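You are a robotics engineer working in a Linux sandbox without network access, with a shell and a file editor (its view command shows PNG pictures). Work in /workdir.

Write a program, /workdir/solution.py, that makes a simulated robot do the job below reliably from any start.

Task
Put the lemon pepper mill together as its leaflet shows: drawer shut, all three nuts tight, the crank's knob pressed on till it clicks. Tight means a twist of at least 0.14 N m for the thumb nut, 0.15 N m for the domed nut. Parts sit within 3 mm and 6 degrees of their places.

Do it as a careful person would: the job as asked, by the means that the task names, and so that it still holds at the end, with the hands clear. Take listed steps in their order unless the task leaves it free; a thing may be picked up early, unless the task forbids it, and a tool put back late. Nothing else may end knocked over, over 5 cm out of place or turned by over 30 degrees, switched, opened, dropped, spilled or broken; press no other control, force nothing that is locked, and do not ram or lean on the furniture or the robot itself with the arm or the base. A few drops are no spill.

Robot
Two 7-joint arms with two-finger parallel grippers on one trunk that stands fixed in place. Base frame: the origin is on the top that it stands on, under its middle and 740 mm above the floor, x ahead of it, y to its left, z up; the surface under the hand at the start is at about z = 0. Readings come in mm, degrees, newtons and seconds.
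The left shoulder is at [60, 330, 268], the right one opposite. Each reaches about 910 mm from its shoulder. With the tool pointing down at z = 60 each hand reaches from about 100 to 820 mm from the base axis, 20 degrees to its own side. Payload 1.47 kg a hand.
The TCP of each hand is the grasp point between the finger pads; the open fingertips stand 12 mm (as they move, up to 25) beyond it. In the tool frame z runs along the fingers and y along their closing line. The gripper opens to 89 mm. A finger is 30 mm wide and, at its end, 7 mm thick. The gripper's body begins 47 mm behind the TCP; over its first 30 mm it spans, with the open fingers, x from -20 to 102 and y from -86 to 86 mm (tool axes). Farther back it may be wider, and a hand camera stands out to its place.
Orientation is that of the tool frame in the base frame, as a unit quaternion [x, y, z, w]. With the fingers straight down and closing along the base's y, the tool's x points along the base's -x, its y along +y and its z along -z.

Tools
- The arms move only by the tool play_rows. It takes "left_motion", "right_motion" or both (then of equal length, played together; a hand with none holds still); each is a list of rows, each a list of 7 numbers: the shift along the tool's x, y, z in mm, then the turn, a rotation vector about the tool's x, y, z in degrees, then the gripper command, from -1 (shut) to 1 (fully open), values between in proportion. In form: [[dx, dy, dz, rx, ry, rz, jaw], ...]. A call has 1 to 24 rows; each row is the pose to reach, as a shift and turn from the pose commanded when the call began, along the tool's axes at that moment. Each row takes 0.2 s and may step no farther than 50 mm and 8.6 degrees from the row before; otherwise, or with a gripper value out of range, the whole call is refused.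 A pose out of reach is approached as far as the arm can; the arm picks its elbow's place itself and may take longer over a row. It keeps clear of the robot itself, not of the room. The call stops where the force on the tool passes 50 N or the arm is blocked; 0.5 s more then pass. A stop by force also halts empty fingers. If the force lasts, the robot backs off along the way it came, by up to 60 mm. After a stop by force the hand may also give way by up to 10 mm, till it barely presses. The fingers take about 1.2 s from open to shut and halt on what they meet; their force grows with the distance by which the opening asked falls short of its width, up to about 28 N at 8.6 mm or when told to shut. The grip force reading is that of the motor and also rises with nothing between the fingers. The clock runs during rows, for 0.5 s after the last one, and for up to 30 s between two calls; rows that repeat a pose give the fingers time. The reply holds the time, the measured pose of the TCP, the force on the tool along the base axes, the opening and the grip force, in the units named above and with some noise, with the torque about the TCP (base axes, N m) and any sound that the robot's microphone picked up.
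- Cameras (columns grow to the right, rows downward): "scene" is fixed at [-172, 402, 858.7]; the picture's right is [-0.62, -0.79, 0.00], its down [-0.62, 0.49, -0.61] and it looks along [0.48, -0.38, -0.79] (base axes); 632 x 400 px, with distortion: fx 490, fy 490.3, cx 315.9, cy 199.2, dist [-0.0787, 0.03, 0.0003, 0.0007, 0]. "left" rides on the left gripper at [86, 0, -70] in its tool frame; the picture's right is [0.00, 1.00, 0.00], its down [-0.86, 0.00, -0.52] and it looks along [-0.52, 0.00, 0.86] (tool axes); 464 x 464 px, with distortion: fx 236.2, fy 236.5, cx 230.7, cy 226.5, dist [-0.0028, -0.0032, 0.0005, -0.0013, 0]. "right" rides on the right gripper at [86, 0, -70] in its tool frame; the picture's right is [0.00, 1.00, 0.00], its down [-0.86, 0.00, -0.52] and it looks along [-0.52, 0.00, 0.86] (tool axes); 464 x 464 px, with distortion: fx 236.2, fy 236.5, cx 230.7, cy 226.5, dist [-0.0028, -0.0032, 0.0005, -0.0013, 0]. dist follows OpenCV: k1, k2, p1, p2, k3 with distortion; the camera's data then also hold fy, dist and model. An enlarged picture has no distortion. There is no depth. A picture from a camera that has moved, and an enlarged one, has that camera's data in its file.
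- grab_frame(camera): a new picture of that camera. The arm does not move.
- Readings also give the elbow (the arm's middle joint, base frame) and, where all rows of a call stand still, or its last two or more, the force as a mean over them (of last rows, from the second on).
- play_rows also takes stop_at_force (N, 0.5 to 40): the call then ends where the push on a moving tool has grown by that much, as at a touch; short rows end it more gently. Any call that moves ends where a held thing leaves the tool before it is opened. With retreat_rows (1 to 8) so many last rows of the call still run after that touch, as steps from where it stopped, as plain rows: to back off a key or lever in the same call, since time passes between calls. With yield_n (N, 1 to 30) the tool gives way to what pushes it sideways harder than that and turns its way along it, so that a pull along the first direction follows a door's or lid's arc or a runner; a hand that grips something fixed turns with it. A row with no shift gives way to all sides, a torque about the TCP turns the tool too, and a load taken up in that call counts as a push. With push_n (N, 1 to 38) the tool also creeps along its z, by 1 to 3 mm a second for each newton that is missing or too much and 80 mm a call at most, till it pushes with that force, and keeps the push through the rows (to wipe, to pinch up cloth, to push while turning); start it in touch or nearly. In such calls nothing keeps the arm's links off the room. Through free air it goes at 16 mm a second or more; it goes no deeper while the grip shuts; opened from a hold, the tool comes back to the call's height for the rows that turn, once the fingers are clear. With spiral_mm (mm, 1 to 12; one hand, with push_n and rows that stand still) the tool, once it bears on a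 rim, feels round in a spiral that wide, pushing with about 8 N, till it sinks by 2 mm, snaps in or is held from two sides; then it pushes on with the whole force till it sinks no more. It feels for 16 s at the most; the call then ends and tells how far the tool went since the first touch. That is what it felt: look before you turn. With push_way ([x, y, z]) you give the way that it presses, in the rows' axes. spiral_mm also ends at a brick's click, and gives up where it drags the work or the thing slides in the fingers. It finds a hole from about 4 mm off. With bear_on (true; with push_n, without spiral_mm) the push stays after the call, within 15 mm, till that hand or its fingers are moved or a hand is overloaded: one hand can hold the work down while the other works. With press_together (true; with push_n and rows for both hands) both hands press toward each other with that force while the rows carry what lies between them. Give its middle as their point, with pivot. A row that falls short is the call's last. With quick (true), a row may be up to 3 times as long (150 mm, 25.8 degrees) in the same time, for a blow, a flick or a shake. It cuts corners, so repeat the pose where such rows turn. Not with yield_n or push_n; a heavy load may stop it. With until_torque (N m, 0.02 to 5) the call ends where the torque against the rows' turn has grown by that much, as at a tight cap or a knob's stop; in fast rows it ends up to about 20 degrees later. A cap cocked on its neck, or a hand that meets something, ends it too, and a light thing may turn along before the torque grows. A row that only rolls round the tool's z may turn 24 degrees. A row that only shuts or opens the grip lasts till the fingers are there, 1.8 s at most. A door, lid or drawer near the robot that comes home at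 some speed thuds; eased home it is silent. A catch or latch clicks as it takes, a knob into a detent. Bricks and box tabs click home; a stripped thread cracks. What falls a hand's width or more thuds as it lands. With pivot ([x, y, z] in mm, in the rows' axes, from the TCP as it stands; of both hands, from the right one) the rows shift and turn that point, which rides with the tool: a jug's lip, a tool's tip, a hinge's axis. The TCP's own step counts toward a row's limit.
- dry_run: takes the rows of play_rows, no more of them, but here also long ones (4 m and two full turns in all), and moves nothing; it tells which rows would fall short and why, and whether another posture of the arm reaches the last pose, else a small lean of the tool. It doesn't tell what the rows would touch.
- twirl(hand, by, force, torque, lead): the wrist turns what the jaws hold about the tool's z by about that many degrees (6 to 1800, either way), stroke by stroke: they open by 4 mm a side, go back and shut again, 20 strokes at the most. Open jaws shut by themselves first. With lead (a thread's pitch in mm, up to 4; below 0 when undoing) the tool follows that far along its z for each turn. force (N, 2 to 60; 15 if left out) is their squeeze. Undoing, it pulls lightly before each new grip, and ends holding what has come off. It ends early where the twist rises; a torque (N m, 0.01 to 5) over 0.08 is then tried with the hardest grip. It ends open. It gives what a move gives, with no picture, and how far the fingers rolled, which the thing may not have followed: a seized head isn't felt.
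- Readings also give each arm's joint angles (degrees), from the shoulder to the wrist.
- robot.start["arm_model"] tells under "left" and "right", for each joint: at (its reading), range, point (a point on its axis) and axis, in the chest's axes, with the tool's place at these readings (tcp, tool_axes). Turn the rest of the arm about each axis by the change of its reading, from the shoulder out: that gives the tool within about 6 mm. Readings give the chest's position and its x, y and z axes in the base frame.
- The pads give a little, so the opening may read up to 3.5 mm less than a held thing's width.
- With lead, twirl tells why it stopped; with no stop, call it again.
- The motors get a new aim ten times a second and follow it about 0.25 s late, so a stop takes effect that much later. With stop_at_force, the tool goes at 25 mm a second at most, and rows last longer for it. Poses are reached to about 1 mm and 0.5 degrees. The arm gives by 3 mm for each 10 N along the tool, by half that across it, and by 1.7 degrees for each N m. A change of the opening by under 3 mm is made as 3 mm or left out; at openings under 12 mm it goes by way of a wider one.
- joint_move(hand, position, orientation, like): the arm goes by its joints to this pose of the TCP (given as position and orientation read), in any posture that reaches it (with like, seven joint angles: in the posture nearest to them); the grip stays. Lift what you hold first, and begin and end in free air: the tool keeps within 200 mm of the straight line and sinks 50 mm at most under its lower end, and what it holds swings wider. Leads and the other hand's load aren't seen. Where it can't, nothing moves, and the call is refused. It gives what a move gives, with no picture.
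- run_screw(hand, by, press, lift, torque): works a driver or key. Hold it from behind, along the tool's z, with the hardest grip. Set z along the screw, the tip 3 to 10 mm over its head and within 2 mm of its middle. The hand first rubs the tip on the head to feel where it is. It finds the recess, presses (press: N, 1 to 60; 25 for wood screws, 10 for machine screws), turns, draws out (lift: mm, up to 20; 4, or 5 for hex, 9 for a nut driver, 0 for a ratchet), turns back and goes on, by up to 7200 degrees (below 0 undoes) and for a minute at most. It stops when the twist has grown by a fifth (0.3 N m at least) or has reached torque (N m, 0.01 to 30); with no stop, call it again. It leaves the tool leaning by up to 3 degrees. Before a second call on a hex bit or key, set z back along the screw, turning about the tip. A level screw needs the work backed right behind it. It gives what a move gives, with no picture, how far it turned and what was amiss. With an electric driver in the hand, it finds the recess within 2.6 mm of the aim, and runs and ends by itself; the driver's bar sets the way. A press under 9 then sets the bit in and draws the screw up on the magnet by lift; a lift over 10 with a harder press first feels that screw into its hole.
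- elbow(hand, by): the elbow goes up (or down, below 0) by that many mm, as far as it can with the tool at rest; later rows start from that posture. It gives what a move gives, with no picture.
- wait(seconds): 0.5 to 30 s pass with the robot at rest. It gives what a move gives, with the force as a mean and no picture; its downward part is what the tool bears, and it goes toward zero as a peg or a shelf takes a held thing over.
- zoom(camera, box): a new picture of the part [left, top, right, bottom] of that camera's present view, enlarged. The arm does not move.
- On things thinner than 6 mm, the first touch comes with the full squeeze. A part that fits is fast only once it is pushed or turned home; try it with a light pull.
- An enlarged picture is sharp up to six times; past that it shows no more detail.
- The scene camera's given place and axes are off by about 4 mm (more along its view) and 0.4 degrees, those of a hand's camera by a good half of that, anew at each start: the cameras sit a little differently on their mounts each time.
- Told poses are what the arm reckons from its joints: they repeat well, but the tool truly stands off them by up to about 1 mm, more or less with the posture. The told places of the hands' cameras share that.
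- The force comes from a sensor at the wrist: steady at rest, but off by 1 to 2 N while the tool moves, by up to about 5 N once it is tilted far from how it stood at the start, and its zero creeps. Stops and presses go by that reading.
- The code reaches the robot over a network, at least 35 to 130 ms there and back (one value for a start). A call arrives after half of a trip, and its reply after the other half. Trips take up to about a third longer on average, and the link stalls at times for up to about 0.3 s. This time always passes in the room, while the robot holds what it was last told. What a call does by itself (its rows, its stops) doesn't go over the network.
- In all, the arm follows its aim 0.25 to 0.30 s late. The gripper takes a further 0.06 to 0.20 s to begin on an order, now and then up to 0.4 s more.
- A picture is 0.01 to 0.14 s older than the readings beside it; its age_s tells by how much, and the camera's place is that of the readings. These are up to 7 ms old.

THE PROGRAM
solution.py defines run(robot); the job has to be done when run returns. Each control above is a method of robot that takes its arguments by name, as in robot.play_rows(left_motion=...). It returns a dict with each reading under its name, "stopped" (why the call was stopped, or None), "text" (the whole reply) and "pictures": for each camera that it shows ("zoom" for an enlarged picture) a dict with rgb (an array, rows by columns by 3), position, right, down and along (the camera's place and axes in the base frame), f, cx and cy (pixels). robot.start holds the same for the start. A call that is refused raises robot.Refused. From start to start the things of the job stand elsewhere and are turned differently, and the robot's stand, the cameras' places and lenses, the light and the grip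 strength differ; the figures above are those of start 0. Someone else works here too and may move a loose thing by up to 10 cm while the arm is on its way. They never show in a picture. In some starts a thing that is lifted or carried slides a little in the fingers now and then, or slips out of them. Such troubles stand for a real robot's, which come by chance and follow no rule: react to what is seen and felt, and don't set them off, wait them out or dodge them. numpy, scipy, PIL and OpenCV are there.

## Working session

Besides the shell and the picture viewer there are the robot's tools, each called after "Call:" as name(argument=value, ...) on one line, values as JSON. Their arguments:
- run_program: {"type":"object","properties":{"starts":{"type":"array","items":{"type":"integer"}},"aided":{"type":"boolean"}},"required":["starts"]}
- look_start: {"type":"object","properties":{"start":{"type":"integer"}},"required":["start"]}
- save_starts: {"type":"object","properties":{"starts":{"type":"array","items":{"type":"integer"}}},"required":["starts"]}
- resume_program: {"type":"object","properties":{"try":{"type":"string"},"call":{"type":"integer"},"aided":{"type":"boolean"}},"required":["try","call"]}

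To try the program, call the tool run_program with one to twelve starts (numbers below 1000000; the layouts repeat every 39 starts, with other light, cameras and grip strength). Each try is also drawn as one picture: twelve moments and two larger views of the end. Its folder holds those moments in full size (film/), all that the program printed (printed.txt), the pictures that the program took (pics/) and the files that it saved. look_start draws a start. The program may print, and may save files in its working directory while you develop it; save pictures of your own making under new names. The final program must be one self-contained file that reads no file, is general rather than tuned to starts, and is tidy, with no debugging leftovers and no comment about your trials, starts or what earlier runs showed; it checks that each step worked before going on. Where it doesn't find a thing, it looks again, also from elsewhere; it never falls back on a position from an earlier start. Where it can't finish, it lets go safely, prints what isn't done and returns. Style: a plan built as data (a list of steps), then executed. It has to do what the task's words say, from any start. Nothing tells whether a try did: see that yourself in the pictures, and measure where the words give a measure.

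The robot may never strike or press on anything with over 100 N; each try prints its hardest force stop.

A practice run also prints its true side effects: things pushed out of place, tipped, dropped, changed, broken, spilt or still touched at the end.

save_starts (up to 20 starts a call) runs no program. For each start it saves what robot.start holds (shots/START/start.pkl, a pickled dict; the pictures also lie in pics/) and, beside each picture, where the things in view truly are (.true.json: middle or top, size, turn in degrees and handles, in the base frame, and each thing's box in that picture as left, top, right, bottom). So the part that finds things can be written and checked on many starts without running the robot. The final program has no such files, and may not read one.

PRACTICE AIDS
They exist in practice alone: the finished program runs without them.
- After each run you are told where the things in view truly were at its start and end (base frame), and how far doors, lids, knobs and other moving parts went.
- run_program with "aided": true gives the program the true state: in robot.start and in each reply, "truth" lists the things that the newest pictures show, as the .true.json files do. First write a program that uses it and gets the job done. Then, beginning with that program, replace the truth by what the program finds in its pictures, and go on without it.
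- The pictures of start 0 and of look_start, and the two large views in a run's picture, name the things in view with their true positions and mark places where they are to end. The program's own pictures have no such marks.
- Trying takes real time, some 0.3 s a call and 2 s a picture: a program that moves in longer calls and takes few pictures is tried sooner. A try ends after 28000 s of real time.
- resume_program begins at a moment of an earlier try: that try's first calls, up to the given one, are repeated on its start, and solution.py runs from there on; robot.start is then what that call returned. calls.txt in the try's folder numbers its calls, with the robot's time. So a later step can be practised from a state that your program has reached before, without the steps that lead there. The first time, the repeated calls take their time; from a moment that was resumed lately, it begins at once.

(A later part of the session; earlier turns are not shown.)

```bash
cd /workdir && cat src/70_steps.py src/80_plan.py
```

```text
# ---------------------------------------------------------------- getting ready

def look_round(bench, step):
    """Take the arms out of each other's view, and find all things."""
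    if bench.hand is None:
        bench.clear_the_view()
    if not all(part.pose for part in bench.parts):
        bench.take_stock()


DRAWER_SHUT = flat(0, -48, 8)
DRAWER_OUT = 85.5                  # from here on the drawer is over the ledge before the box's mouth


def pushing_pose(out, yaw):
    """The pose of the shut fingers on the drawer's knob, in the box's frame."""
    return pointing_down(0, -90 - out, 38, yaw)


@cache
def work_space(yaw):
    """Tool poses for the work on the mill, and the points that the hand sweeps then, in the box's frame."""
    at_drawer = DRAWER_SHUT @ flat(0, -DRAWER_OUT - 10)
    tools = [(at_drawer @ pointing_down(*DRAWER.hold.at, 30, yaw), 70), (pointing_down(0, -68, 38, yaw), 70),
             (pushing_pose(50, yaw), 0)]
    points = [tool.carry(gripper_points(opening))[::3] for tool, opening in tools]
    points += [BOX.contour(), at_drawer.carry(DRAWER.contour())]
    points += [circle(x, 0, z, radius, 24)[:, 0] for x in (-62, 72) for z, radius in ((90, 32), (130, 66), (160, 110))]
    return [tool for tool, _ in tools], np.concatenate(points)


def site_cost(bench, site, yaw):
    """What it costs to build the mill at a site, and the parts that are in the way there."""
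    tools, space = work_space(yaw)
    tools, space, studs = [site @ tool for tool in tools], site.carry(space), site.carry([[-62, 0, 0], [72, 0, 0]])
    workers = [hand for hand in bench.hands if all(hand.strain_at(tool) < 1.5 for tool in tools)
               and all(245 < length((stud - hand.shoulder)[:2]) < 640 for stud in studs)
               and 330 < length((site.at - bench.other(hand).shoulder)[:2]) < 870]
    if (not workers or not bench.stands_on_table(site.carry(BOX.contour(5)))
            or gap(space, bench.robot_discs) < 20 or gap(space, bench.clutter) < 10):
        return np.inf, []
    in_way = [part for part in bench.loose_parts()
              if gap(site.carry(BOX.contour(20)) if part.kind is DRAWER else space, part.discs) < 6]
    mill = np.concatenate([BOX.discs_at(site), [(*site.at[:2], 30, 160)]])
    for part in bench.loose_parts():
        if part not in in_way and gap(part.pose.carry(part.kind.contour()), mill, 80) < 80:
            discs = np.concatenate([mill, bench.robot_discs, bench.clutter])
            if not any(bench.ways_to_take(part.pose, [offer], discs) for offer in bench.any_grasp(part.kind)):
                in_way.append(part)
    return 3.0 * len(in_way), in_way


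def choose_site(bench):
    """The pose for the box that needs the least moving, the tool's yaw at the drawer, and the parts in the way."""
    box = bench.box.pose
    sites = [(0.0, box)] + sorted(
        ((4 + np.hypot(x, y) / 100 + abs(turn) / 180, flat(box.at[0] + x, box.at[1] + y, 0, box.yaw + turn))
         for x, y, turn in product(range(-120, 121, 30), range(-180, 181, 30), range(-180, 180, 15))),
        key=lambda site: site[0])
    grasps = [(hand, grasp) for _, hand, _, grasp in
              bench.ways_to_take(box, bench.any_grasp(BOX), np.concatenate([bench.robot_discs, bench.clutter]))]
    stuck = [part for part in bench.loose_parts() if not any(
        bench.ways_to_take(part.pose, [offer], bench.obstacles(part)) for offer in bench.any_grasp(part.kind))]
    best = (np.inf,)
    for (effort, site), yaw in product(sites, DRAWER.hold.yaws):
        if effort >= best[0]:
            break
        offers = [(hand, grasp) for hand, grasp in grasps if hand.strain_at(site @ grasp.tool) < 1.6]
        if offers or site is box:
            cost, in_way = site_cost(bench, site, yaw)
            if effort + cost < best[0] and not set(in_way) & set(stuck):
                best = (effort + cost, site, yaw, in_way, offers)
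    if len(best) == 1:
        raise Trouble("there is no room to build the mill")
    return best[1:]


def make_room(bench, step):
    """Clear the space before the box's mouth, and move or turn the box if that is needed."""
    site, yaw, in_way, offers = choose_site(bench)
    log('site', ps(site), 'from', ps(bench.box.pose), yaw, [p.name for p in in_way])  # DEV
    stays = site is bench.box.pose
    space = work_space(yaw)[1]
    bench.kept_free = np.concatenate([site.carry(space[space[:, 2] < 110]), site.carry(np.array(BOX.discs)[:, :3])])
    for part in in_way:
        bench.take_anyhow(part, bench.any_grasp(part.kind))
        bench.put_aside()
    if not stays:
        bench.take_anyhow(bench.box, offers)
        if not bench.put_down(site):
            raise Trouble("the box cannot be brought to its place")


# ---------------------------------------------------------------- fitting the parts

def seats_for(bench, hand, part, held, seat, rise):
    """The choices for bringing a held part to a seat, in any turn in which it fits there."""
    hold, discs = part.kind.hold, bench.obstacles(part)
    for turn in range(0, 360, int(part.kind.symmetry) or 15):
        tool = seat @ flat(yaw=turn) @ held.inverse()
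        if hand.reaches(tool, tool.raised(rise)):
            room = gap(tool.raised(4).carry(gripper_points(hold.width + 12)), discs)
            if room > 4:
                yield hand.strain_at(tool) + 30 / room, hand, [tool.raised(rise), tool], turn


def bring(bench, part, base, seat, rise):
    """Fetch a part and hold it over its seat on a base part. Returns the seat, turned as the part is to go on."""
    offers = [(hand, grasp) for hand, grasp in product(bench.hands, grasps_of(part.kind, True)) if hand.mount_error.any()
              and any(seats_for(bench, hand, part, grasp.tool.inverse(), base.pose @ seat, rise))]
    if not offers:
        raise Trouble(f"no hand can bring the {part.name} to its place")
    if not bench.take(part, offers):
        bench.take_anyhow(part, bench.any_grasp(part.kind))
        discs = bench.obstacles(part)
        bench.put_aside(lambda pose: any(choice[0] < 5 for choice in bench.ways_to_take(pose, offers, discs)))
        if not bench.take(part, offers):
            raise Trouble(f"the {part.name} cannot be taken in a way that fits")
    choice = bench.go_to_best(seats_for(bench, bench.hand, part, bench.hand.held, base.pose @ seat, rise))
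    if choice is None:
        raise Trouble(f"the arm cannot bring the {part.name} to its place")
    bench.look_from([bench.hand.aim, *viewpoints(base, [bench.hand.aim.yaw])], base)
    bench.measure(base, 3.0)
    bench.hand.move(*bench.route(choice[2][0]))
    bench.measure_load()
    return seat @ flat(yaw=choice[3])


def slide_in(bench, step):
    """Lay the drawer on the ledge before the box's mouth and slide it in as far as the fingers can go."""
    part = bench.part(step.part)
    bring(bench, part, bench.box, DRAWER_SHUT @ flat(0, -DRAWER_OUT - 10), 110)
    hand, shut = bench.hand, bench.box.pose @ DRAWER_SHUT

    def tool(out, z):
        return shut @ flat(0, -out, z) @ hand.held.inverse()

    if hand.feel(tool(DRAWER_OUT + 10, 2.5)):
        raise Surprise("something is in the way before the box")
    hand.settle(tool(DRAWER_OUT, 2.5))
    landed = hand.feel(tool(DRAWER_OUT, -4), 3, 0.4)
    z = (shut.inverse() @ hand.pose @ hand.held).at[2] + 0.9
    if landed:
        hand.settle(tool(DRAWER_OUT, z))
    if not landed or hand.feel(tool(DRAWER_OUT - 8, z), 3, 0.5) or hand.feel(tool(39, z - 0.3), 4, 2):
        hand.move(tool(DRAWER_OUT + 10, z), stride=4)
        raise Trouble("the drawer does not go into the box's mouth")
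    part.pose, part.fitted = shut @ flat(0, -39), True
    bench.let_go()


def push_shut(bench, step):
    """Push the drawer home with the shut fingers."""
    part, box, discs = bench.part(step.part), bench.box, bench.obstacles()
    choices = [(hand.strain_at(tool), hand, [tool.raised(50), tool], yaw)
               for hand, yaw in product(bench.hands, DRAWER.hold.yaws) for tool in [box.pose @ pushing_pose(50, yaw)]
               if hand.reaches(tool, box.pose @ pushing_pose(0, yaw)) and gap(tool.carry(gripper_points(0)), discs) > 4]
    choice = bench.go_to_best(choices)
    if choice is None:
        raise Trouble("no hand can get before the drawer")
    hand, yaw = bench.hand, choice[3]
    hand.open_to(0)
    if hand.feel(box.pose @ pushing_pose(50, yaw)):
        raise Surprise("something is in the way before the drawer")
    met = hand.feel(box.pose @ pushing_pose(4, yaw), 4, 2) or hand.feel(box.pose @ pushing_pose(-5, yaw), 3, 0.5)
    end = hand.pose
    hand.move(hand.aim.shifted(box.pose.axes @ [0, -10, 0]), stride=5)
    bench.look_from(viewpoints(box, [hand.aim.yaw]), box)
    bench.measure(box)
    out = pushing_pose(0, yaw).at[1] - box.pose.inverse().carry(end.at)[1]
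    log('drawer out', out, met)  # DEV
    if not met or abs(out + 2) > 2.5:
        raise Trouble("the drawer is not shut")
    part.pose = box.pose @ DRAWER_SHUT


def set_on(bench, step):
    """Lower a part onto its seat, feeling round for the hole if it is caught on the way."""
    part, base = bench.part(step.part), bench.part(step.base)
    seat = bring(bench, part, base, step.seat, step.mouth + 45)
    hand, seat = bench.hand, base.pose @ seat
    seat = flat(*seat.carry([0, 0, step.mouth]) - step.mouth * UP, seat.yaw)
    tool = seat @ hand.held.inverse()

    def height():
        return (hand.pose @ hand.held).at[2] - seat.at[2]

    hand.move(tool.raised(step.mouth + 10))
    hand.settle(tool.raised(step.mouth + 2.5))
    met = hand.feel(tool.raised(step.mouth - 4), 3.5, 0.7)
    for _ in range(3):
        met = met or hand.feel(hand.aim.at_height(tool.at[2] - 5), 3.5, 1.5 if step.mouth > 15 else 0.7)
        log('height', height(), met)  # DEV
        if met and height() > 1.5:
            bench.measure_load()
        if not met or height() < 1.5:
            break
        hand.play([hand.aim] * 3, push_n=3, spiral_mm=3)
        met = height() < 1.5
    if not met or not -5 < height() < 1.5:
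        hand.move(hand.aim.at_height(tool.at[2] + step.mouth + 15), stride=4)
        raise Trouble(f"the {part.name} does not go onto its seat")
    part.pose, part.fitted = flat(*(hand.pose @ hand.held).at[:2], seat.at[2], seat.yaw), True
    bench.let_go()
    if part.kind is CRANK:
        measure_crank(bench)
    elif bench.measure(part, 3.0) > 3:
        raise Trouble(f"the {part.name} does not sit in its place")


def measure_crank(bench, anywhere=False):
    """Measure which way the crank on the shaft points and how far it droops, from both of its sides."""
    crank, hand, views, edges = bench.part("crank"), bench.hand, [], []
    on_top = [part for part in (bench.part("domed nut"), bench.part("knob")) if part.fitted]
    if anywhere:
        sweep = Part(crank.name, replace(CRANK, edges=circle(0, 0, 10, 82, 72)), flat(*crank.pose.at))
        bench.look_from(viewpoints(sweep), sweep)
        view = hand.look_at(sweep.pose.carry(sweep.kind.edges))
        arm = CRANK.edges[CRANK.edges[:, 0, 0] > 20]
        crank.pose = best_of(fit_pose([view], [arm], sweep.pose @ flat(yaw=turn) @ pitched(3), (1, 1, 0, 0, 2, 6), 6.0)
                             for turn in range(0, 360, 6))[0]
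    yaws = [crank.pose.yaw + turn for turn in (0, 45, 90, 135, 180, 225, 270, 315)]
    for side in (-50, 50):
        bench.look_from([pose.shifted(side * crank.pose.axes[:, 1]) for pose in viewpoints(crank, yaws)], crank)
        edges.append(CRANK.edges[~bench.hidden(crank.pose.carry(CRANK.edges[:, 0]), hand.pose, on_top)])
        views.append(hand.look_at(crank.pose.carry(CRANK.edges)))
        yaws = [hand.aim.yaw]
    pose, quality = fit_pose(views, edges, crank.pose, (1, 1, 0.5, 0, 4, 4), 5.0)
    note_fit(views[1], crank, edges[1], pose, quality)  # DEV
    if quality < 0.45:
        raise Surprise("the crank is not seen on the shaft")
    crank.pose = pose


# ---------------------------------------------------------------- turning the nuts

STROKE = 65.0                      # a nut is turned this far to either side
THREAD_PITCH = 1.0


def reach_round(bench, nut, hands):
    """Bring open fingers round a nut, with room for strokes to both sides. Returns the middle pose of a stroke."""
    hold, discs = nut.kind.hold, bench.obstacles(nut)
    choices = []
    for hand, yaw in product(hands, ANY_YAW):
        middle = pointing_down(*nut.pose.at + (hold.tips + fingertip(hold.width)) * UP, bench.box.pose.yaw + yaw)
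        sweep = [middle @ flat(yaw=turn) for turn in np.linspace(-STROKE, STROKE, 9)]
        if hand.mount_error.any() and hand.reaches(*sweep) and abs(hand.roll_at(middle)) < MOST_ROLL - STROKE:
            room = min(gap(pose.raised(8).carry(gripper_points(hold.width + 8)), discs) for pose in sweep)
            if room > 0:
                choices.append((hand.strain_at(middle) + 20 / (room + 1), hand, [middle.raised(32), sweep[0], middle, sweep[-1]]))
    choice = bench.go_to_best(choices)
    if choice is None:
        raise Trouble(f"no hand can turn the {nut.name}")
    hand, middle = bench.hand, choice[2][2]
    hand.open_to(hold.width + 8)
    bench.measure(nut, 3.0)
    middle = pointing_down(*nut.pose.at[:2], middle.at[2], middle.yaw)
    hand.move(middle.raised(20))
    if hand.feel(middle.raised(1.5)):
        raise Trouble(f"the fingers met something on their way to the {nut.name}")
    hand.settle(middle)
    return middle


def grip(hand, nut):
    hand.open_to(0)
    if abs(hand.opening - nut.kind.hold.width + 2) > 4:
        raise Trouble(f"the fingers did not close on the {nut.name} as they should")


def stroke(hand, nut, start, end, turn=13):
    """Grip a nut in one pose and turn it to another. Returns whether it began to resist."""
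    hand.move(start, turn=23)
    grip(hand, nut)
    free = hand.follow([end], turn=turn, until_torque=0.07)
    if not free and "torque" not in hand.stopped:
        raise Trouble(f"turning the {nut.name} was stopped: {hand.stopped}")
    hand.open_to(nut.kind.hold.width + 8)
    return not free


def wrench(hand, nut, start, torque):
    """Grip a nut and turn it in small steps till it resists with a torque. Returns the most that was measured."""
    hand.move(start, turn=23)
    idle, most = hand.twist(), 0.0
    grip(hand, nut)
    for turn in np.arange(4, 2 * STROKE - 20, 4):
        hand.follow([start @ flat(yaw=turn)], turn=2.1)
        if hand.torque[2] - idle > 0.6 * torque:
            most = max(most, hand.twist() - idle)
        if most > torque:
            break
    log('wrench', nut.name, turn, most, idle)  # DEV
    hand.open_to(nut.kind.hold.width + 8)
    return most


def tighten(bench, step):
    """Run a nut down in quick strokes till it is snug, then turn it on till it holds well over its torque."""
    nut, seat = bench.part(step.part), bench.part(step.base).pose @ step.seat
    middle = reach_round(bench, nut, [hand for hand in bench.hands if hand is not bench.helper])
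    hand = bench.hand
    for _ in range(32):
        sink = min(2 * STROKE / 360 * THREAD_PITCH, nut.pose.at[2] - seat.at[2])
        start, end = middle @ flat(yaw=-STROKE), middle @ flat(0, 0, sink, STROKE)
        if stroke(hand, nut, start, end) and wrench(hand, nut, start, 1.35 * step.torque) > 1.12 * step.torque:
            break
        middle, nut.pose = middle.raised(-sink), nut.pose.raised(-sink)
    else:
        raise Trouble(f"the {nut.name} does not come tight")
    hand.move(hand.aim.raised(32), stride=10)
    nut.pose = nut.pose.at_height(seat.at[2])
    if bench.measure(nut, 3.0) > 2:
        raise Trouble(f"the {nut.name} is not down on its seat")


def hold_crank(bench, step):
    """Put the shut fingers of one hand in the crank's way, so that the shaft cannot turn with its nut."""
    axis, discs = bench.part("shaft").pose.at_height(119).at, bench.obstacles()
    choices = []
    for hand, aside, lean in product(bench.hands, range(-75, 76, 15), (60, 50)):
        toward, turner = bearing(axis - hand.shoulder) + aside, bench.other(hand)
        tool = pointing_down(*axis - 58 * heading(toward), toward, lean) @ flat(z=-fingertip(0))
        outside = tool.shifted(-50 * heading(toward))
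        distance = length((axis - turner.shoulder)[:2])
        if hand.reaches(tool, outside) and turner.mount_error.any() and 245 < distance < 660:
            room = min(gap(pose.carry(gripper_points(0)), discs) for pose in (tool, outside))
            if room > 8:
                cost = hand.strain_at(tool) + 30 / room + abs(abs(aside) - 45) / 30 + abs(distance - 400) / 50
                choices.append((cost, hand, [outside, tool]))
    choice = bench.go_to_best(choices)
    if choice is None:
        raise Trouble("no hand can get beside the crank")
    bench.hand.open_to(0)
    if bench.hand.feel(choice[2][1]):
        raise Trouble("the fingers met something on their way to the crank")
    bench.helper = bench.hand


def free_crank(bench, step):
    """Take the hand that held the crank away."""
    if bench.helper:
        bench.use(bench.helper)
        bench.hand.move(bench.hand.pose @ flat(z=-50), stride=5)
        bench.helper = None


def turn_crank(bench, step):
    """Turn the shaft by its nut, the way that tightens, till the crank stands as the leaflet shows it."""
    nut, crank = bench.part(step.part), bench.part("crank")
    hands = [hand for hand in bench.hands if hand.mount_error.any()]
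    bench.use(min(hands, key=lambda hand: abs(length((nut.pose.at - hand.shoulder)[:2]) - 420) - 120 * (hand is bench.hand)))
    for _ in range(4):
        measure_crank(bench, anywhere=True)
        left = (crank.pose.yaw - bench.box.pose.yaw + 20) % 360 - 20
        if abs(left) < 15:
            return
        middle = reach_round(bench, nut, [bench.hand])
        count = int(np.ceil(abs(left) / 2 / STROKE))
        for _ in range(count):
            stroke(bench.hand, nut, middle @ flat(yaw=-left / count / 2), middle @ flat(yaw=left / count / 2), 8)
        bench.hand.move(bench.hand.aim.raised(32), stride=10)
        crank.pose = flat(*crank.pose.at, bench.box.pose.yaw)
    raise Trouble("the crank does not come round")


# ---------------------------------------------------------------- the knob

def press_on(bench, step):
    """Press on the knob with the shut fingers till it clicks."""
    knob, discs = bench.part(step.part), bench.obstacles(bench.part(step.part))
    tools = [pointing_down(*knob.pose.carry([0, 0, KNOB.height + fingertip(0)]), bench.box.pose.yaw + yaw) for yaw in (0, 180)]
    choice = bench.go_to_best([(hand.strain_at(tool), hand, [tool.raised(15), tool]) for hand, tool in product(bench.hands, tools)
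                               if hand.reaches(tool) and gap(tool.carry(gripper_points(0)), discs) > 8])
    if choice is None:
        raise Trouble("no hand can get over the knob")
    hand, above = bench.hand, choice[2][0]
    hand.open_to(0)
    clicked = False
    if hand.feel(above.raised(-25), 3, 1):
        for force in (10, 18, 22, 26, 30):
            hand.play([hand.aim] * 7, push_n=force)
            clicked = "snap" in hand.text or "click" in hand.text
            if clicked:
                break
    hand.move(above, stride=4)
    if not clicked:
        raise Trouble("the knob has not clicked")


def level_crank(bench, step):
    """Lift the crank by its knob till it is level; that also shows that the knob is fast."""
    knob, crank, hold = bench.part(step.part), bench.part("crank"), KNOB.hold
    for _ in range(3):
        measure_crank(bench)
        knob.pose = crank.pose @ step.seat
        lift = step.seat.at[0] * np.sin(np.radians(crank.pose.dip))
        if abs(crank.pose.dip) < 1.5:
            return
        upright = flat(*knob.pose.carry([0, 0, 22]) - 22 * UP, knob.pose.yaw)
        choice = bench.go_to_best(bench.ways_to_take(upright, [(bench.hand, grasp) for grasp in grasps_of(KNOB, True)[::12]],
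                                                     bench.obstacles(knob, crank)))
        if choice is None:
            raise Trouble("no hand can get at the knob")
        hand, (above, tool) = bench.hand, choice[2]
        hand.open_to(hold.width + hold.spare)
        if hand.feel(tool):
            raise Trouble("the fingers met something on their way to the knob")
        hand.open_to(0)
        level = bench.box.pose @ flat(0, 0, 126) @ step.seat @ upright.inverse() @ tool
        hand.feel(level.raised(1), 6, 0.7)
        hand.open_to(hold.width + hold.spare)
        hand.move(above.raised(lift), stride=10)
    if abs(crank.pose.dip) > 5:
        raise Trouble("the crank droops")


def stand_back(bench, step):
    """Put down what is still held, and take the hands away from the work."""
    if bench.hand.load:
        bench.put_aside()
    free_crank(bench, step)
    hand = bench.hand
    hand.move(*bench.route(hand.around(hand.outward * 20, 330, TALL)))


# ---------------------------------------------------------------- the plan

PARTS = {"box": BOX, "hopper": HOPPER, "drawer": DRAWER, "crank": CRANK, "ring burr": RING,
         "first thumb nut": THUMB_NUT, "second thumb nut": THUMB_NUT, "knob": KNOB, "domed nut": DOMED_NUT,
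         "collar": COLLAR, "shaft": SHAFT}


@dataclass(frozen=True)
class Step:
    what: str
    action: object
    part: str = None
    base: str = "box"
    seat: Pose = None              # where the part comes to rest, in the frame of the base
    mouth: float = 0.0             # how far above its seat the part first meets the mill
    torque: float = 0.0


PLAN = [
    Step("find the parts", look_round),
    Step("make room round the box", make_room),
    Step("slide the drawer in", slide_in, "drawer"),
    Step("push the drawer shut", push_shut, "drawer"),
    Step("set the ring burr in", set_on, "ring burr", "box", flat(0, 0, 56), mouth=18),
    Step("set the shaft in", set_on, "shaft", "box", flat(0, 0, 56), mouth=28),
    Step("set the hopper on", set_on, "hopper", "box", flat(0, 0, 74), mouth=75),
    Step("set the first thumb nut on", set_on, "first thumb nut", "box", flat(62, 0, 84), mouth=4),
    Step("tighten the first thumb nut", tighten, "first thumb nut", "box", flat(62, 0, 78), torque=0.14),
    Step("set the second thumb nut on", set_on, "second thumb nut", "box", flat(-62, 0, 84), mouth=4),
    Step("tighten the second thumb nut", tighten, "second thumb nut", "box", flat(-62, 0, 78), torque=0.14),
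    Step("set the collar on", set_on, "collar", "shaft", flat(0, 0, 54), mouth=39),
    Step("set the crank on", set_on, "crank", "shaft", flat(0, 0, 70), mouth=23),
    Step("set the domed nut on", set_on, "domed nut", "shaft", flat(0, 0, 87.5), mouth=5),
    Step("hold the crank", hold_crank),
    Step("tighten the domed nut", tighten, "domed nut", "shaft", flat(0, 0, 81.7), torque=0.15),
    Step("free the crank", free_crank),
    Step("turn the crank along the box", turn_crank, "domed nut"),
    Step("set the knob on", set_on, "knob", "crank", flat(72, 0, 9), mouth=14),
    Step("press the knob on", press_on, "knob"),
    Step("level the crank", level_crank, "knob", "crank", flat(72, 0, 9)),
]
LAST_STEP = Step("take the hands away", stand_back)
ATTEMPTS = 5


def carry_out(bench, step):
    """Try a step, several times if need be. Returns whether it worked."""
    for attempt in range(ATTEMPTS):
        try:
            if attempt:
                bench.recover()
            step.action(bench, step)
            return True
        except (Trouble, bench.robot.Refused) as trouble:
            print(f"Trying to {step.what}: {trouble}.")
            bench.in_doubt |= isinstance(trouble, Surprise)
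            log('TROUBLE', step.what, trouble)  # DEV
    return False


def run(robot):
    first = dev_start(robot)  # DEV
    bench = Bench(robot, [Part(name, kind) for name, kind in PARTS.items()])
    dev_restore(bench, first)  # DEV
    for number, step in enumerate(PLAN):
        if number < first: continue  # DEV
        if dev_step(bench, number, step): return  # DEV
        if not carry_out(bench, step):
            print("Not done: " + "; ".join(left.what for left in PLAN[number:]) + ".")
            break
    carry_out(bench, LAST_STEP)
```

Call:
run_program(starts=[37], aided=true)

```text
start 37: the program ran to its end; ended at 623 s after 461 calls; force stops 0; side effects: pm shaft is still touched; picture: runs/035_start37/film.png
truly, at the start (base frame, mm): mill box middle [289.0, 43.0, 44.0], turned -92.0 degrees; mill drawer middle [85.0, 182.0, 20.0], turned 53.0 degrees; ring burr middle [371.0, 348.0, 14.0], turned -160.0 degrees; burr shaft middle [289.0, 277.0, 46.0], turned 37.0 degrees; copper hopper middle [378.0, 224.0, 18.0], turned 83.0 degrees; setting collar middle [151.0, -14.0, 7.0], turned 61.0 degrees; crank middle [145.0, -102.0, 12.0], turned -15.0 degrees; thumb nut middle [253.0, -143.0, 8.0], turned 49.0 degrees; thumb nut middle [245.0, -75.0, 8.0], turned 145.0 degrees; domed nut middle [375.0, -27.0, 10.0], turned 98.0 degrees; crank knob middle [421.0, -78.0, 17.0], turned -57.0 degrees; leaflet middle [565.0, 43.0, 133.0], turned -90.0 degrees; juice glass middle [300.0, -360.0, 31.0], turned -90.0 degrees
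truly, at the end (base frame, mm): mill box middle [289.0, 43.0, 44.0], turned -92.0 degrees; mill drawer middle [85.0, 182.0, 20.0], turned 53.0 degrees; ring burr middle [290.0, 43.0, 70.0], turned -132.0 degrees; burr shaft middle [290.0, 43.0, 102.0], turned -135.0 degrees; copper hopper middle [378.0, 224.0, 18.0], turned 83.0 degrees; setting collar middle [151.0, -14.0, 7.0], turned 61.0 degrees; crank middle [145.0, -102.0, 12.0], turned -15.0 degrees; thumb nut middle [253.0, -143.0, 8.0], turned 49.0 degrees; thumb nut middle [245.0, -75.0, 8.0], turned 145.0 degrees; domed nut middle [290.0, 43.0, 147.0], turned -52.0 degrees; crank knob middle [421.0, -78.0, 17.0], turned -57.0 degrees; leaflet middle [565.0, 43.0, 133.0], turned -90.0 degrees; juice glass middle [300.0, -360.0, 31.0], turned -90.0 degrees
```

```bash
cd /workdir && cat src/50_hand.py src/60_bench.py | head -c 29000
```

```text
# ---------------------------------------------------------------- a hand

FULL_OPENING = 89.0
CAMERA_MOUNT = Pose(np.array([85.6, 0.0, -70.0]), turned([0, -31.13, 0]) @ turned([0, 0, 90]))
WRIST_BEHIND, WRIST_ASIDE = 247.0, 76.0
MOST_ROLL = 158.0


def fingertip(opening):
    """How far the fingertips stand beyond the TCP; they swing on links of 55 mm."""
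    return float(np.sqrt(55 ** 2 - (opening / 2 - 8.9) ** 2) - 29.8)


@cache
def gripper_points(opening):
    """Points on the outside of the gripper and its camera, in the tool's frame."""
    half, tip = opening / 2, fingertip(opening)
    knuckle = 52 + 0.39 * opening
    blocks = [((-16, 16), (half, half + 7), (tip - 40, tip)),
              ((-9, 9), (half + 14, half + 14), (tip - 40, tip - 9)),
              ((-15, 15), (half + 18, half + 18), (tip - 50, tip - 39)),
              ((-7, 7), (half + 20, half + 36), (tip - 50, tip - 50)),
              ((-7, 7), (half + 36, knuckle), (-35 - 0.15 * opening,) * 2),
              ((-24, 24), (0, 51), (-40, -40)),
              ((-38, 38), (0, 51), (-110, -110)),
              ((-58, -34), (0, 16), (-78, -78)),
              ((-58, -58), (0, 16), (-118, -118)),
              ((40, 70), (0, 7), (-80, -80)),
              ((72, 100), (0, 15), (-54, -54)),
              ((107, 107), (0, 15), (-80, -70))]
    points = np.concatenate([
        np.stack(np.meshgrid(*[np.linspace(a, b, 1 + int(np.ceil((b - a) / 9))) for a, b in block]), -1).reshape(-1, 3)
        for block in blocks] + [circle(0, 0, z, 48, 8, (0, 180))[:, 0] for z in (-160, -220, -290)])
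    return np.concatenate([points, points * [1, -1, 1]])


class Hand:
    """One arm with its gripper and camera."""

    def __init__(self, robot, side):
        self.robot, self.side = robot, side
        self.model = robot.start["arm_model"][side]
        self.chest = np.array(robot.start["chest position"], float)
        self.shoulder = self.chest + self.model["point"][0]
        self.outward = np.sign(self.shoulder[1])
        self.lens = robot.start["pictures"][side]
        self.mount_error = np.zeros(6)
        self.table_tone = None
        self.jaw = 1.0
        self.load, self.hold, self.held = None, None, None       # a part, its hold, its pose in the tool's frame
        self.note(robot.start)

    # readings

    def note(self, reply, aim=None):
        """Take the readings of a reply, and keep track of the commanded pose, which is not among them."""
        def reading(name):
            return reply[f"{self.side}_{name}"]

        self.pose = Pose(np.array(reading("position"), float), Rotation.from_quat(reading("orientation")).as_matrix())
        self.force, self.torque = np.array(reading("force"), float), np.array(reading("torque"), float)
        self.opening, self.joints = reading("gripper_width"), np.array(reading("joint angles"), float)
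        self.stopped, self.text = reply["stopped"], reply["text"]
        trace(self)  # DEV
        if aim is None or self.stopped:
            self.aim, self.readings = self.pose, 1
        else:
            self.aim = aim

    def rest(self, seconds=0.5):
        self.note(self.robot.wait(seconds=seconds), self.aim)

    def twist(self):
        """The torque that resists a clockwise turn, as a mean of some readings."""
        readings = [self.torque[2]]
        for _ in range(2):
            self.rest()
            readings.append(self.torque[2])
        return float(np.mean(readings))

    # reach

    def shape(self):
        """Points on the outside of the gripper and of what it holds, in the tool's frame."""
        points = gripper_points(round(self.opening))
        return np.concatenate([points, self.held.carry(self.load.kind.contour())]) if self.load else points

    def roll_at(self, pose):
        """The angle of the last joint in the plain posture: 0 with the camera away from the shoulder."""
        return wrap(bearing(pose.carry([0, 0, -WRIST_BEHIND]) - self.shoulder) - 180 - pose.yaw)

    def stretch_at(self, pose):
        """The distance from the shoulder to the wrist."""
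        way = pose.carry([0, 0, -WRIST_BEHIND]) - self.shoulder
        along = way @ pose.axes[:, 2]
        return float(np.hypot(along, length(way - along * pose.axes[:, 2]) - WRIST_ASIDE))

    def reaches(self, *poses):
        return all(148 < self.stretch_at(pose) < 636 and abs(self.roll_at(pose)) < MOST_ROLL for pose in poses)

    def strain_at(self, pose):
        """A cost for coming near to the limits of the arm."""
        stretch, out = self.stretch_at(pose), length((pose.at - self.shoulder)[:2])
        return (self.roll_at(pose) / 120) ** 2 + max(0, stretch - 600, 180 - stretch, (240 - out) / 3) / 10

    def around(self, swing, distance, z):
        """The tool pointing down at a bearing and distance from the shoulder, the camera on its far side."""
        return pointing_down(*(self.shoulder + distance * heading(swing))[:2], z, swing - 180)

    def forward(self, joints):
        """The tool's pose at these joint angles, and its motion for each degree of each joint."""
        link, points, axes = Pose(self.chest, np.eye(3)), [], []
        for angle, zero, point, axis in zip(joints, self.model["at"], self.model["point"], self.model["axis"]):
            points.append(link.carry(point))
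            axes.append(link.axes @ axis)
            turn = turned(np.multiply(axis, angle - zero))
            link = link @ Pose(point - turn @ point, turn)
        tool = link @ Pose(np.array(self.model["tcp"]), np.array(self.model["tool_axes"]).T)
        return tool, np.vstack([np.radians(np.cross(axes, tool.at - np.array(points))).T, np.array(axes).T])

    def plain_posture(self, pose):
        """Joint angles for a pose with the elbow up and the arm in one upright plane."""
        sense = np.sign(self.model["axis"][0][2])
        joints = np.array([sense * bearing(pose.at - self.shoulder), -20, 0, 120, 0, 80, sense * self.roll_at(pose)])
        for _ in range(30):
            tool, motion = self.forward(joints)
            motion[:, 2] = 0
            error = np.concatenate([pose.at - tool.at, turn_of(pose.axes @ tool.axes.T)])
            step = motion.T @ np.linalg.solve(motion @ motion.T + 0.01 * np.eye(6), error)
            joints = joints + step * min(1.0, 15 / (np.abs(step).max() + 1e-9))
        return joints

    # motion

    def rows(self, poses):
        """The rows for these poses; their turns run on smoothly past half a turn."""
        back, last, rows = self.aim.inverse(), np.zeros(3), []
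        for pose in poses:
            step = back @ pose
            turn = turn_of(step.axes)
            last = min([turn, turn * (1 - 360 / max(length(turn), 1e-9))], key=lambda way: length(way - last))
            rows.append([*map(float, step.at), *map(float, last), self.jaw])
        return {f"{self.side}_motion": rows}

    def can_follow(self, poses):
        verdict = self.robot.dry_run(**self.rows(poses))["text"]
        if "fall short" in verdict: log('DRY', self.side, len(poses), ps(poses[-1]), 'stretch %.0f roll %.0f' % (self.stretch_at(poses[-1]), self.roll_at(poses[-1])), verdict.replace('\n', ' | '))  # DEV
        return "fall short" not in verdict

    def play(self, poses, **options):
        """One call through these poses, a row each."""
        self.note(self.robot.play_rows(**self.rows(poses), **options), None if "push_n" in options else poses[-1])

    def follow(self, corners, stride=36.0, turn=8.0, **options):
        """Go through the poses on straight lines. Returns False if the motion was stopped."""
        poses, last = [], self.aim
        for corner in corners:
            angle = length(turn_of(last.axes.T @ corner.axes))
            count = int(np.ceil(max(length(corner.at - last.at) / stride, angle / turn, 0.01)))
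            poses += [last.toward(corner, (k + 1) / count) for k in range(count)]
            last = corner
        for first in range(0, len(poses), 24):
            self.play(poses[first:first + 24], **options)
            if self.stopped:
                return False
            if length(self.pose.at - self.aim.at) > 12 or length(turn_of(self.pose.axes.T @ self.aim.axes)) > 4:
                self.aim, self.readings = self.pose, 1
                raise Trouble(f"the {self.side} arm fell short of its pose")
        return True

    def move(self, *corners, **options):
        """Go through free air."""
        if not self.follow(corners, **options):
            raise Trouble(f"the {self.side} hand was stopped: {self.stopped}")
        self.readings = min(self.readings + 1, 4)
        far = length(self.pose.at - self.aim.at) > 2
        self.aim = self.aim.toward(self.pose, 1 if far else 1 / self.readings)

    def settle(self, pose, within=0.35):
        """Come to rest as near to a pose as the joints' friction allows."""
        for attempt in range(6):
            self.move(*([pose.raised(1.5)] if attempt else []), pose, stride=12)
            if length((self.pose.at - pose.at)[:2]) < within:
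                return

    def feel(self, pose, force=4.0, stride=4.0):
        """Go toward a pose till something is met. Returns whether something was."""
        return not self.follow([pose], stride=stride, stop_at_force=force)

    def swing(self, pose):
        """Go to a pose in free air by the joints, ending in the plain posture."""
        quaternion = Rotation.from_matrix(pose.axes).as_quat()
        self.note(self.robot.joint_move(hand=self.side, position=pose.at.tolist(), orientation=quaternion.tolist(),
                                        like=self.plain_posture(pose).tolist()), pose)

    def open_to(self, opening):
        self.jaw = float(np.clip(2 * opening / FULL_OPENING - 1, -1, 1))
        self.play([self.aim])

    # pictures

    def hides(self, points):
        """Which of the points, in the tool's frame, lie in the fingers or the body of the gripper."""
        x, y, z = np.moveaxis(points, -1, 0)
        out, tip = np.abs(y) - self.opening / 2, fingertip(self.opening)
        return (np.abs(x) < 17) & (out > 1.5) & (out < 17 + (tip - z) / 3) & (z < tip + 1) | (np.abs(x) < 25) & (z < -39)

    def overview(self):
        """A picture of all that the camera sees before the fingers."""
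        lens = self.lens
        half = 0.59 * lens["f"]
        return self.picture([lens["cx"] - half, 0, lens["cx"] + half, 2 * half])

    def picture(self, box):
        """An enlarged picture of a part of the camera's view, taken at rest."""
        self.rest()
        reply = self.robot.zoom(camera=self.side, box=[float(side) for side in box])
        shot = reply["pictures"]["zoom"]
        axes = Rotation.from_matrix(np.array([shot["right"], shot["down"], shot["along"]]).T).as_matrix()
        told = Pose(self.pose.at + axes @ CAMERA_MOUNT.axes.T @ CAMERA_MOUNT.at, axes)
        keep(self, reply, told)  # DEV
        return View(shot, told, self.mount_error)

    def look_at(self, points, margin=10.0):
        """An enlarged picture of these points with a margin (mm) round them."""
        lens = self.lens
        size = min(lens["rgb"].shape[:2])
        seen = (self.pose @ CAMERA_MOUNT).inverse().carry(np.reshape(points, (-1, 3)))
        depth = np.maximum(seen[:, 2:], 20)
        pixels = [lens["cx"], lens["cy"]] + lens["f"] * seen[:, :2] / depth
        low, high = np.clip(pixels.min(0), 0, size), np.clip(pixels.max(0), 0, size)
        half = np.clip((high - low).max() / 2 + lens["f"] * margin / depth.mean(), size / 12, size / 2 - 8)
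        middle = np.clip((low + high) / 2, half, size - half)
        return self.picture([*(middle - half), *(middle + half)])


# ---------------------------------------------------------------- room to move

TALL = 400.0
POST = [(0, 0, 52, 50), (50, 0, 32, 108), (0, 0, 32, 108), (-50, 0, 32, 108), (0, 0, 25, TALL)]


def gap(points, discs, most=40.0):
    """The least distance of the points from the discs, up to a limit; below zero inside them."""
    points = points[points[:, 2] < discs[:, 3].max(initial=0) + most]
    reach = discs[:, 2:3] + most
    discs = discs[((discs[:, :2] + reach > points[:, :2].min(0, initial=1e6))
                   & (discs[:, :2] - reach < points[:, :2].max(0, initial=-1e6))).all(1)]
    beside = np.hypot(points[:, :1] - discs[:, 0], points[:, 1:2] - discs[:, 1]) - discs[:, 2]
    above = points[:, 2:] - discs[:, 3]
    return float(np.where((beside > 0) & (above > 0), np.hypot(beside, above), np.maximum(beside, above)).min(initial=most))


def rise_over(points, discs):
    """How far the points have to rise to pass well over the table and the discs."""
    discs = discs[discs[:, 3] < TALL]
    near = np.hypot(points[:, :1] - discs[:, 0], points[:, 1:2] - discs[:, 1]) < discs[:, 2] + 30
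    return float((np.where(near, discs[:, 3], 0).max(1) - points[:, 2]).max() + 20)


@dataclass(frozen=True, eq=False)
class Grasp:
    """A hold with the tool's pose for it and the pose from which it is approached, in the part's frame."""
    hold: Hold
    tool: Pose
    above: Pose
    cost: float


@cache
def grasps_of(kind, for_fitting=False):
    holds = [kind.hold] if for_fitting else [*kind.other_holds, kind.hold]
    leans = [0] if for_fitting or kind is BOX else [0, 15, 30, -15, -30]
    grasps = []
    for (rank, hold), lean in product(enumerate(holds), leans):
        along, across = heading(lean)[:2]
        tips = max(hold.tips, 2 + 9 * abs(across))
        for yaw in hold.yaws:
            tool = pointing_down(*hold.at, tips, yaw, lean) @ flat(-6 * np.sign(lean), 0, -fingertip(hold.width))
            grasps.append(Grasp(hold, tool, tool @ flat(z=(tips - kind.height - 14) / along), rank / 2 + abs(lean) / 10))
    return grasps


def viewpoints(part, yaws=ANY_YAW[::2]):
    """Tool poses from which the camera looks down at a part, more or less steeply."""
    middle = part.pose.carry(part.kind.edges[:, 0].mean(0))
    return [pointing_down(*middle, yaw) @ flat(*turned([0, -slant, 0]) @ [0, 0, -distance] - CAMERA_MOUNT.at)
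            for yaw, slant, distance in product(yaws, (24, 17, 10, 3), (135, 175, 220, 280))]


@dataclass(eq=False)
class Part:
    name: str
    kind: Kind
    pose: Pose = None
    fitted: bool = False           # it is in the mill

    @property
    def discs(self):
        return self.kind.discs_at(self.pose)


# ---------------------------------------------------------------- the bench

SURVEY = {"right": [(-10, 310), (20, 450), (35, 300), (45, 500), (75, 290)],
          "left": [(100, 330), (60, 300), (55, 540), (28, 470), (15, 300), (-5, 440), (-25, 300), (-35, 470), (-68, 290)]}


class Bench:
    """What is known of the table, and the moves of the hands over it. One hand works while the other is parked."""

    def __init__(self, robot, parts):
        self.robot, self.parts = robot, parts
        self.box = self.part("box")
        self.hands = [Hand(robot, side) for side in SURVEY]
        self.hand = None
        self.robot_discs = np.array(POST + [(*hand.shoulder[:2], radius, top) for hand in self.hands
                                            for radius, top in ((68, 14), (52, TALL))], float)
        self.clutter = np.zeros((0, 4))
        self.on_table = np.zeros(GRID.shape[:2], bool)
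        self.kept_free = np.zeros((0, 3))
        self.helper = None
        self.surveys = 0
        self.in_doubt = False

    def part(self, name):
        return next(part for part in self.parts if part.name == name)

    def other(self, hand):
        return self.hands[hand is self.hands[0]]

    def loose_parts(self):
        return [part for part in self.parts if not part.fitted and part is not self.box]

    def obstacles(self, *without):
        discs = [part.discs for part in self.parts if part.pose and part not in without and part is not self.hand.load]
        if self.helper:
            points = self.helper.pose.carry(gripper_points(0))
            discs.append(np.insert(points, 2, 4.0, axis=1))
        return np.concatenate([self.robot_discs, self.clutter, *discs])

    def stands_on_table(self, points):
        cells = np.round((points[:, :2] - GRID[0, 0]) / CELL).astype(int)
        return (cells >= 0).all() and (cells < GRID.shape[:2]).all() and self.on_table[tuple(cells.T)].all()

    # moving through free air

    def route(self, goal):
        """Poses that lead the working hand round the robot and over all else to a goal."""
        hand, start = self.hand, self.hand.aim
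        if length(goal.at - start.at) < 8 and length(turn_of(start.axes.T @ goal.axes)) < 8:
            return [goal]
        wrists = [(pose.carry([0, 0, -WRIST_BEHIND]) - hand.shoulder)[:2] for pose in (start, goal)]
        first, last = (np.array([*wrist, pose.at[2], bearing(wrist), hand.roll_at(pose), pose.dip])
                       for wrist, pose in zip(wrists, (start, goal)))
        count = int(np.clip(np.abs((last - first) / [35, 35, 80, 8, 18, 10]).max(), 1, 18))
        poses = [start]
        for x, y, z, swing, roll, lean in np.linspace(first, last, count + 2)[1:-1]:
            inward = WRIST_BEHIND * heading(lean)[1] * heading(roll)[0]
            wrist = hand.shoulder + max(230, 220 + inward, np.hypot(x, y)) * heading(swing)
            for post in (np.zeros(3), self.other(hand).shoulder):
                if abs(wrist[1] - post[1]) < 170:
                    wrist[0] = max(wrist[0], post[0] + np.sqrt(170 ** 2 - (wrist[1] - post[1]) ** 2))
            pose = pointing_down(*wrist, bearing(wrist - hand.shoulder) - 180 - roll, lean) @ flat(z=WRIST_BEHIND)
            poses.append(pose.at_height(z))
        points, discs = hand.shape(), self.obstacles()
        heights = np.array([pose.at[2] + max(0, rise_over(pose.carry(points), discs)) for pose in poses])
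        needs = np.pad([z * (z > pose.at[2]) for z, pose in zip(heights, poses)], 1)
        heights = np.max([heights, needs[:-2], needs[2:]], axis=0)
        heights = np.minimum(np.maximum.accumulate(heights), np.maximum.accumulate(heights[::-1])[::-1])
        return [pose.at_height(z) for pose, z in zip(poses, heights)] + [goal]

    def travel(self, goal, *then):
        """Go to a goal, if the arm can do that and go on from there. Returns whether it can."""
        route = self.route(goal)
        if not self.hand.can_follow(route + list(then)):
            return False
        self.hand.move(*route)
        return True

    def go_to_best(self, choices):
        """Travel to the cheapest choice (cost, hand, poses, ...) that an arm can follow, and return it."""
        choices = sorted(choices, key=lambda choice: choice[0] + 2 * (choice[1] is not self.hand))
        for hand in dict.fromkeys(choice[1] for choice in choices):
            self.use(hand)
            for choice in [choice for choice in choices if choice[1] is hand][:25]:
                if self.travel(*choice[2]):
                    return choice
        return None

    def use(self, hand):
        """Park the working hand behind the robot and bring out this one."""
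        if hand is self.hand:
            return
        if self.hand and self.hand is not self.helper:
            self.park(self.hand)
        self.hand = hand
        if hand is not self.helper:
            for swing, distance in ((80, 380), (20, 330)):
                hand.swing(hand.around(hand.outward * swing, distance, TALL))

    def park(self, hand):
        if hand is self.hand:
            hand.move(*self.route(hand.around(hand.outward * 20, 330, TALL)))
        for swing, distance in ((80, 380), (140, 450)):
            hand.swing(hand.around(hand.outward * swing, distance, TALL))

    def clear_the_view(self):
        for hand in self.hands:
            hand.move(hand.aim.at_height(TALL))
        for hand in self.hands:
            turn = hand.outward * max(0, 20 - hand.outward * bearing(hand.aim.at - hand.shoulder))
            pivot = flat(*hand.shoulder)
            hand.move(*[pivot @ flat(yaw=share * turn) @ pivot.inverse() @ hand.aim for share in np.linspace(0.2, 1, 5)])
        for hand in self.hands:
            self.park(hand)

    # looking

    def survey(self):
        """Pictures of the whole table from above, from other places each time."""
        shift, views = (0, 12, -8)[self.surveys % 3], {}
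        self.surveys += 1
        for hand in self.hands:
            self.use(hand)
            hand.open_to(FULL_OPENING)
            views[hand] = [hand.overview() for swing, distance in SURVEY[hand.side]
                           if self.travel(hand.around(swing - hand.outward * shift, distance + 3 * shift, 350))]
            hand.table_tone = tone_of_table(views[hand])
            for view in views[hand]:
                tell_table(view, hand.table_tone)
        return views

    def find(self, views, part):
        """Look for a part in the views wherever no other one is. Returns whether it was found."""
        others = [other.discs for other in self.parts if other.pose and other is not part and not other.fitted]
        pose = find(views, part.kind, ~cells_near(np.concatenate([self.robot_discs[:1], *others]), 6))
        if pose and part is self.box and part.pose and abs(wrap(pose.yaw - part.pose.yaw)) > 90:
            pose = pose @ flat(0, 4, 0, 180)
        if pose:
            self.update(part, pose)
        return pose is not None

    def map_table(self, views):
        known = [part.discs for part in self.parts if part.pose]
        self.on_table, self.clutter = map_table(views, np.concatenate([self.robot_discs, *known]))

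    def take_stock(self):
        """Find the box and every loose part, and map what else stands on the table."""
        in_place = self.box.pose and self.still_there(self.box)
        seen_by = self.survey()
        views = sum(seen_by.values(), [])
        for part in self.loose_parts():
            part.pose = None
        if not in_place and not self.find(views, self.box):
            raise Surprise("the mill box is nowhere to be seen")
        self.map_table(views)
        if not any(hand.mount_error.any() for hand in self.hands):
            for hand in self.hands[::-1]:
                self.calibrate(hand)
                for view in seen_by[hand]:
                    view.correct(hand.mount_error)
        missing = [part.name for part in self.loose_parts() if not self.find(views, part)]
        self.map_table(views)
        if missing:
            raise Surprise("not seen: " + ", ".join(missing))
        self.in_doubt = False

    def still_there(self, part):
        """Look at a part from close by. Returns whether it is at its known place, or nearly."""
        try:
            self.look_from(viewpoints(part), part)
            return self.measure(part) < 15
        except Trouble:
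            return False

    def update(self, part, pose):
        """Note a part's pose. What is in the mill goes with the box."""
        if part is self.box:
            for other in self.parts:
                if other.fitted:
                    other.pose = pose @ part.pose.inverse() @ other.pose
        part.pose = pose

    def calibrate(self, hand):
        """Find how the camera sits on a hand from pictures of the box, if the hand can come over it."""
        box = self.box.pose
        poses = [pointing_down(*box.at[:2], z, bearing(box.at - hand.shoulder) - 180 - roll) @ flat(aside)
                 for roll, z, aside in ((-110, 160, 0), (-40, 230, -20), (30, 150, 30), (110, 190, -10))]
        if not hand.reaches(*poses):
            return
        self.use(hand)
        views = [hand.look_at(box.carry(BOX.edges)) for pose in poses if self.travel(pose)]
        fits = [fit_mount(views, BOX.edges, guess) for guess in (box, box @ flat(0, 4, 0, 180))] if len(views) > 2 else []
        error, pose, quality = best_of(fits or [(None, None, 0)])
        log('calibrated', hand.side, error, pose and ps(pose), [f[2] for f in fits])  # DEV
        if quality < 0.6:
            raise Trouble("the box is not clearly seen")
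        hand.mount_error, self.box.pose = error, pose

    def hidden(self, points, tool, parts):
        """Which of the points the camera cannot see from a pose of the working hand, past it and past these parts."""
        hand, camera = self.hand, tool @ CAMERA_MOUNT
        sight = points[:, None] + np.linspace(0.015, 0.85, 60)[:, None] * (camera.at - points[:, None])
        seen = camera.inverse().carry(points)
        hidden = hand.hides(tool.inverse().carry(sight)).any(1) | (np.abs(seen[:, :2]) > 0.9 * seen[:, 2:]).any(1)
        for part in parts:
            pose = tool @ hand.held if part is hand.load else part.pose
            x, y, z = np.moveaxis(pose.inverse().carry(sight), -1, 0)[..., None]
            middle_x, middle_y, radius, top = np.array(part.kind.discs).T
            hidden |= ((np.hypot(x - middle_x, y - middle_y) < radius + 1) & (z > -1) & (z < top)).any((1, 2))
        return hidden

    def look_from(self, poses, part):
        """Bring the working hand to that of the poses which gives the best view of a part."""
        hand, discs, shape = self.hand, self.obstacles(), self.hand.shape()
        edges = part.pose.carry(part.kind.edges[::6, 0])
        points = np.concatenate([edges + 5 * heading(way) for way in range(0, 360, 90)])

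        def cost(pose):
            return (hand.strain_at(pose) + length(pose.at - hand.aim.at) / 100
                    + length(pose.carry(CAMERA_MOUNT.at) - points.mean(0)) / 50
                    + 20 * self.hidden(points, pose, [hand.load] if hand.load else []).mean())

        if not self.go_to_best([(cost(pose), hand, [pose]) for pose in poses
                                if hand.reaches(pose) and gap(pose.carry(shape), discs) > 12]):
            raise Trouble(f"the camera cannot be brought over the {part.name}")

    def edges_seen(self, part, pose):
        """Those edges of a part in a pose that the working hand's camera sees."""
        tool = self.hand.pose
        edges = part.kind.edges_from((pose.inverse() @ tool @ CAMERA_MOUNT).at)
        hidden = self.hidden(pose.carry(edges[:, 0]), tool, [other for other in self.parts if other.pose and other is not part])
        return edges[~hidden] if hidden.mean() < 0.8 else edges

    def measure(self, part, reach=5.0):
        """Measure a part in a close picture. Returns how far off its known pose it is, at the most."""
        guesses = [part.pose @ flat(yaw=twist) for twist in ((0, -18, 18, -36, 36) if part.kind is SHAFT else (0,))]
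        guesses = [(self.edges_seen(part, guess), guess) for guess in guesses]
        view = self.hand.look_at(part.pose.carry(guesses[0][0]), 6 + reach)
        edges, *fitted = best_of((edges, *fit_upright(view, part.kind, edges, guess, reach)) for edges, guess in guesses)
        pose, quality = refit_upright(view, part.kind, edges, fitted)
        note_fit(view, part, edges, pose, quality)  # DEV
        if quality < 0.55:
            raise Surprise(f"the {part.name} is not where it was")
        points = part.kind.contour()
        moved = np.linalg.norm(pose.carry(points) - part.pose.carry(points), axis=1).max()
        self.update(part, pose)
        return moved

    def measure_load(self):
        """Measure how the part in the hand lies now; it may have slid in the fingers."""
        hand, part = self.hand, self.hand.load
        guess = part.pose = hand.pose @ hand.held
        edges = self.edges_seen(part, guess)
        view = hand.look_at(guess.carry(edges), 10)
        pose, quality = fit_upright(view, part.kind, edges, guess, 2.5)
        spread = (1, 0.5, 3, 0, 3, 2 if part.kind.symmetry else 0)
        slid = best_of(fit_pose([view], [hand.held.carry(edges)], hand.pose @ flat(aside, 0, down), spread, 2.5)
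                       for aside, down in product((0, -4, 4), (0, 3, 6, 9)))
        if slid[1] > quality + 0.12 or length(pose.at - guess.at) > 1:
            pose, quality = slid[0] @ hand.held, slid[1]
            log('SLID', (hand.pose.inverse() @ slid[0]).at, turn_of((hand.pose.inverse() @ slid[0]).axes))  # DEV
        note_fit(view, part, edges, pose, quality)  # DEV
        if quality < 0.55 or length(np.cross(pose.axes[:, 2], guess.axes[:, 2])) > 0.15:
            raise Trouble(f"the {part.name} has slipped in the fingers")
        hand.held = hand.pose.inverse() @ pose

    # taking and putting down

    def ways_to_take(self, pose, offers, discs):
        """The choices among the offers (hand, grasp) for which there is room at a part's pose."""
        choices = []
        for hand, grasp in offers:
            tool, above, hold = pose @ grasp.tool, pose @ grasp.above, grasp.hold
            if hand.reaches(tool, above):
                room = gap(tool.carry(gripper_points(hold.width + hold.spare)), discs)
                if room > 2.5:
                    choices.append((grasp.cost + hand.strain_at(tool) + 50 / room, hand, [above, tool], grasp))
        return choices

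    def take(self, part, offers):
        """Pick a part up by one of the offers (hand, grasp). Re
```

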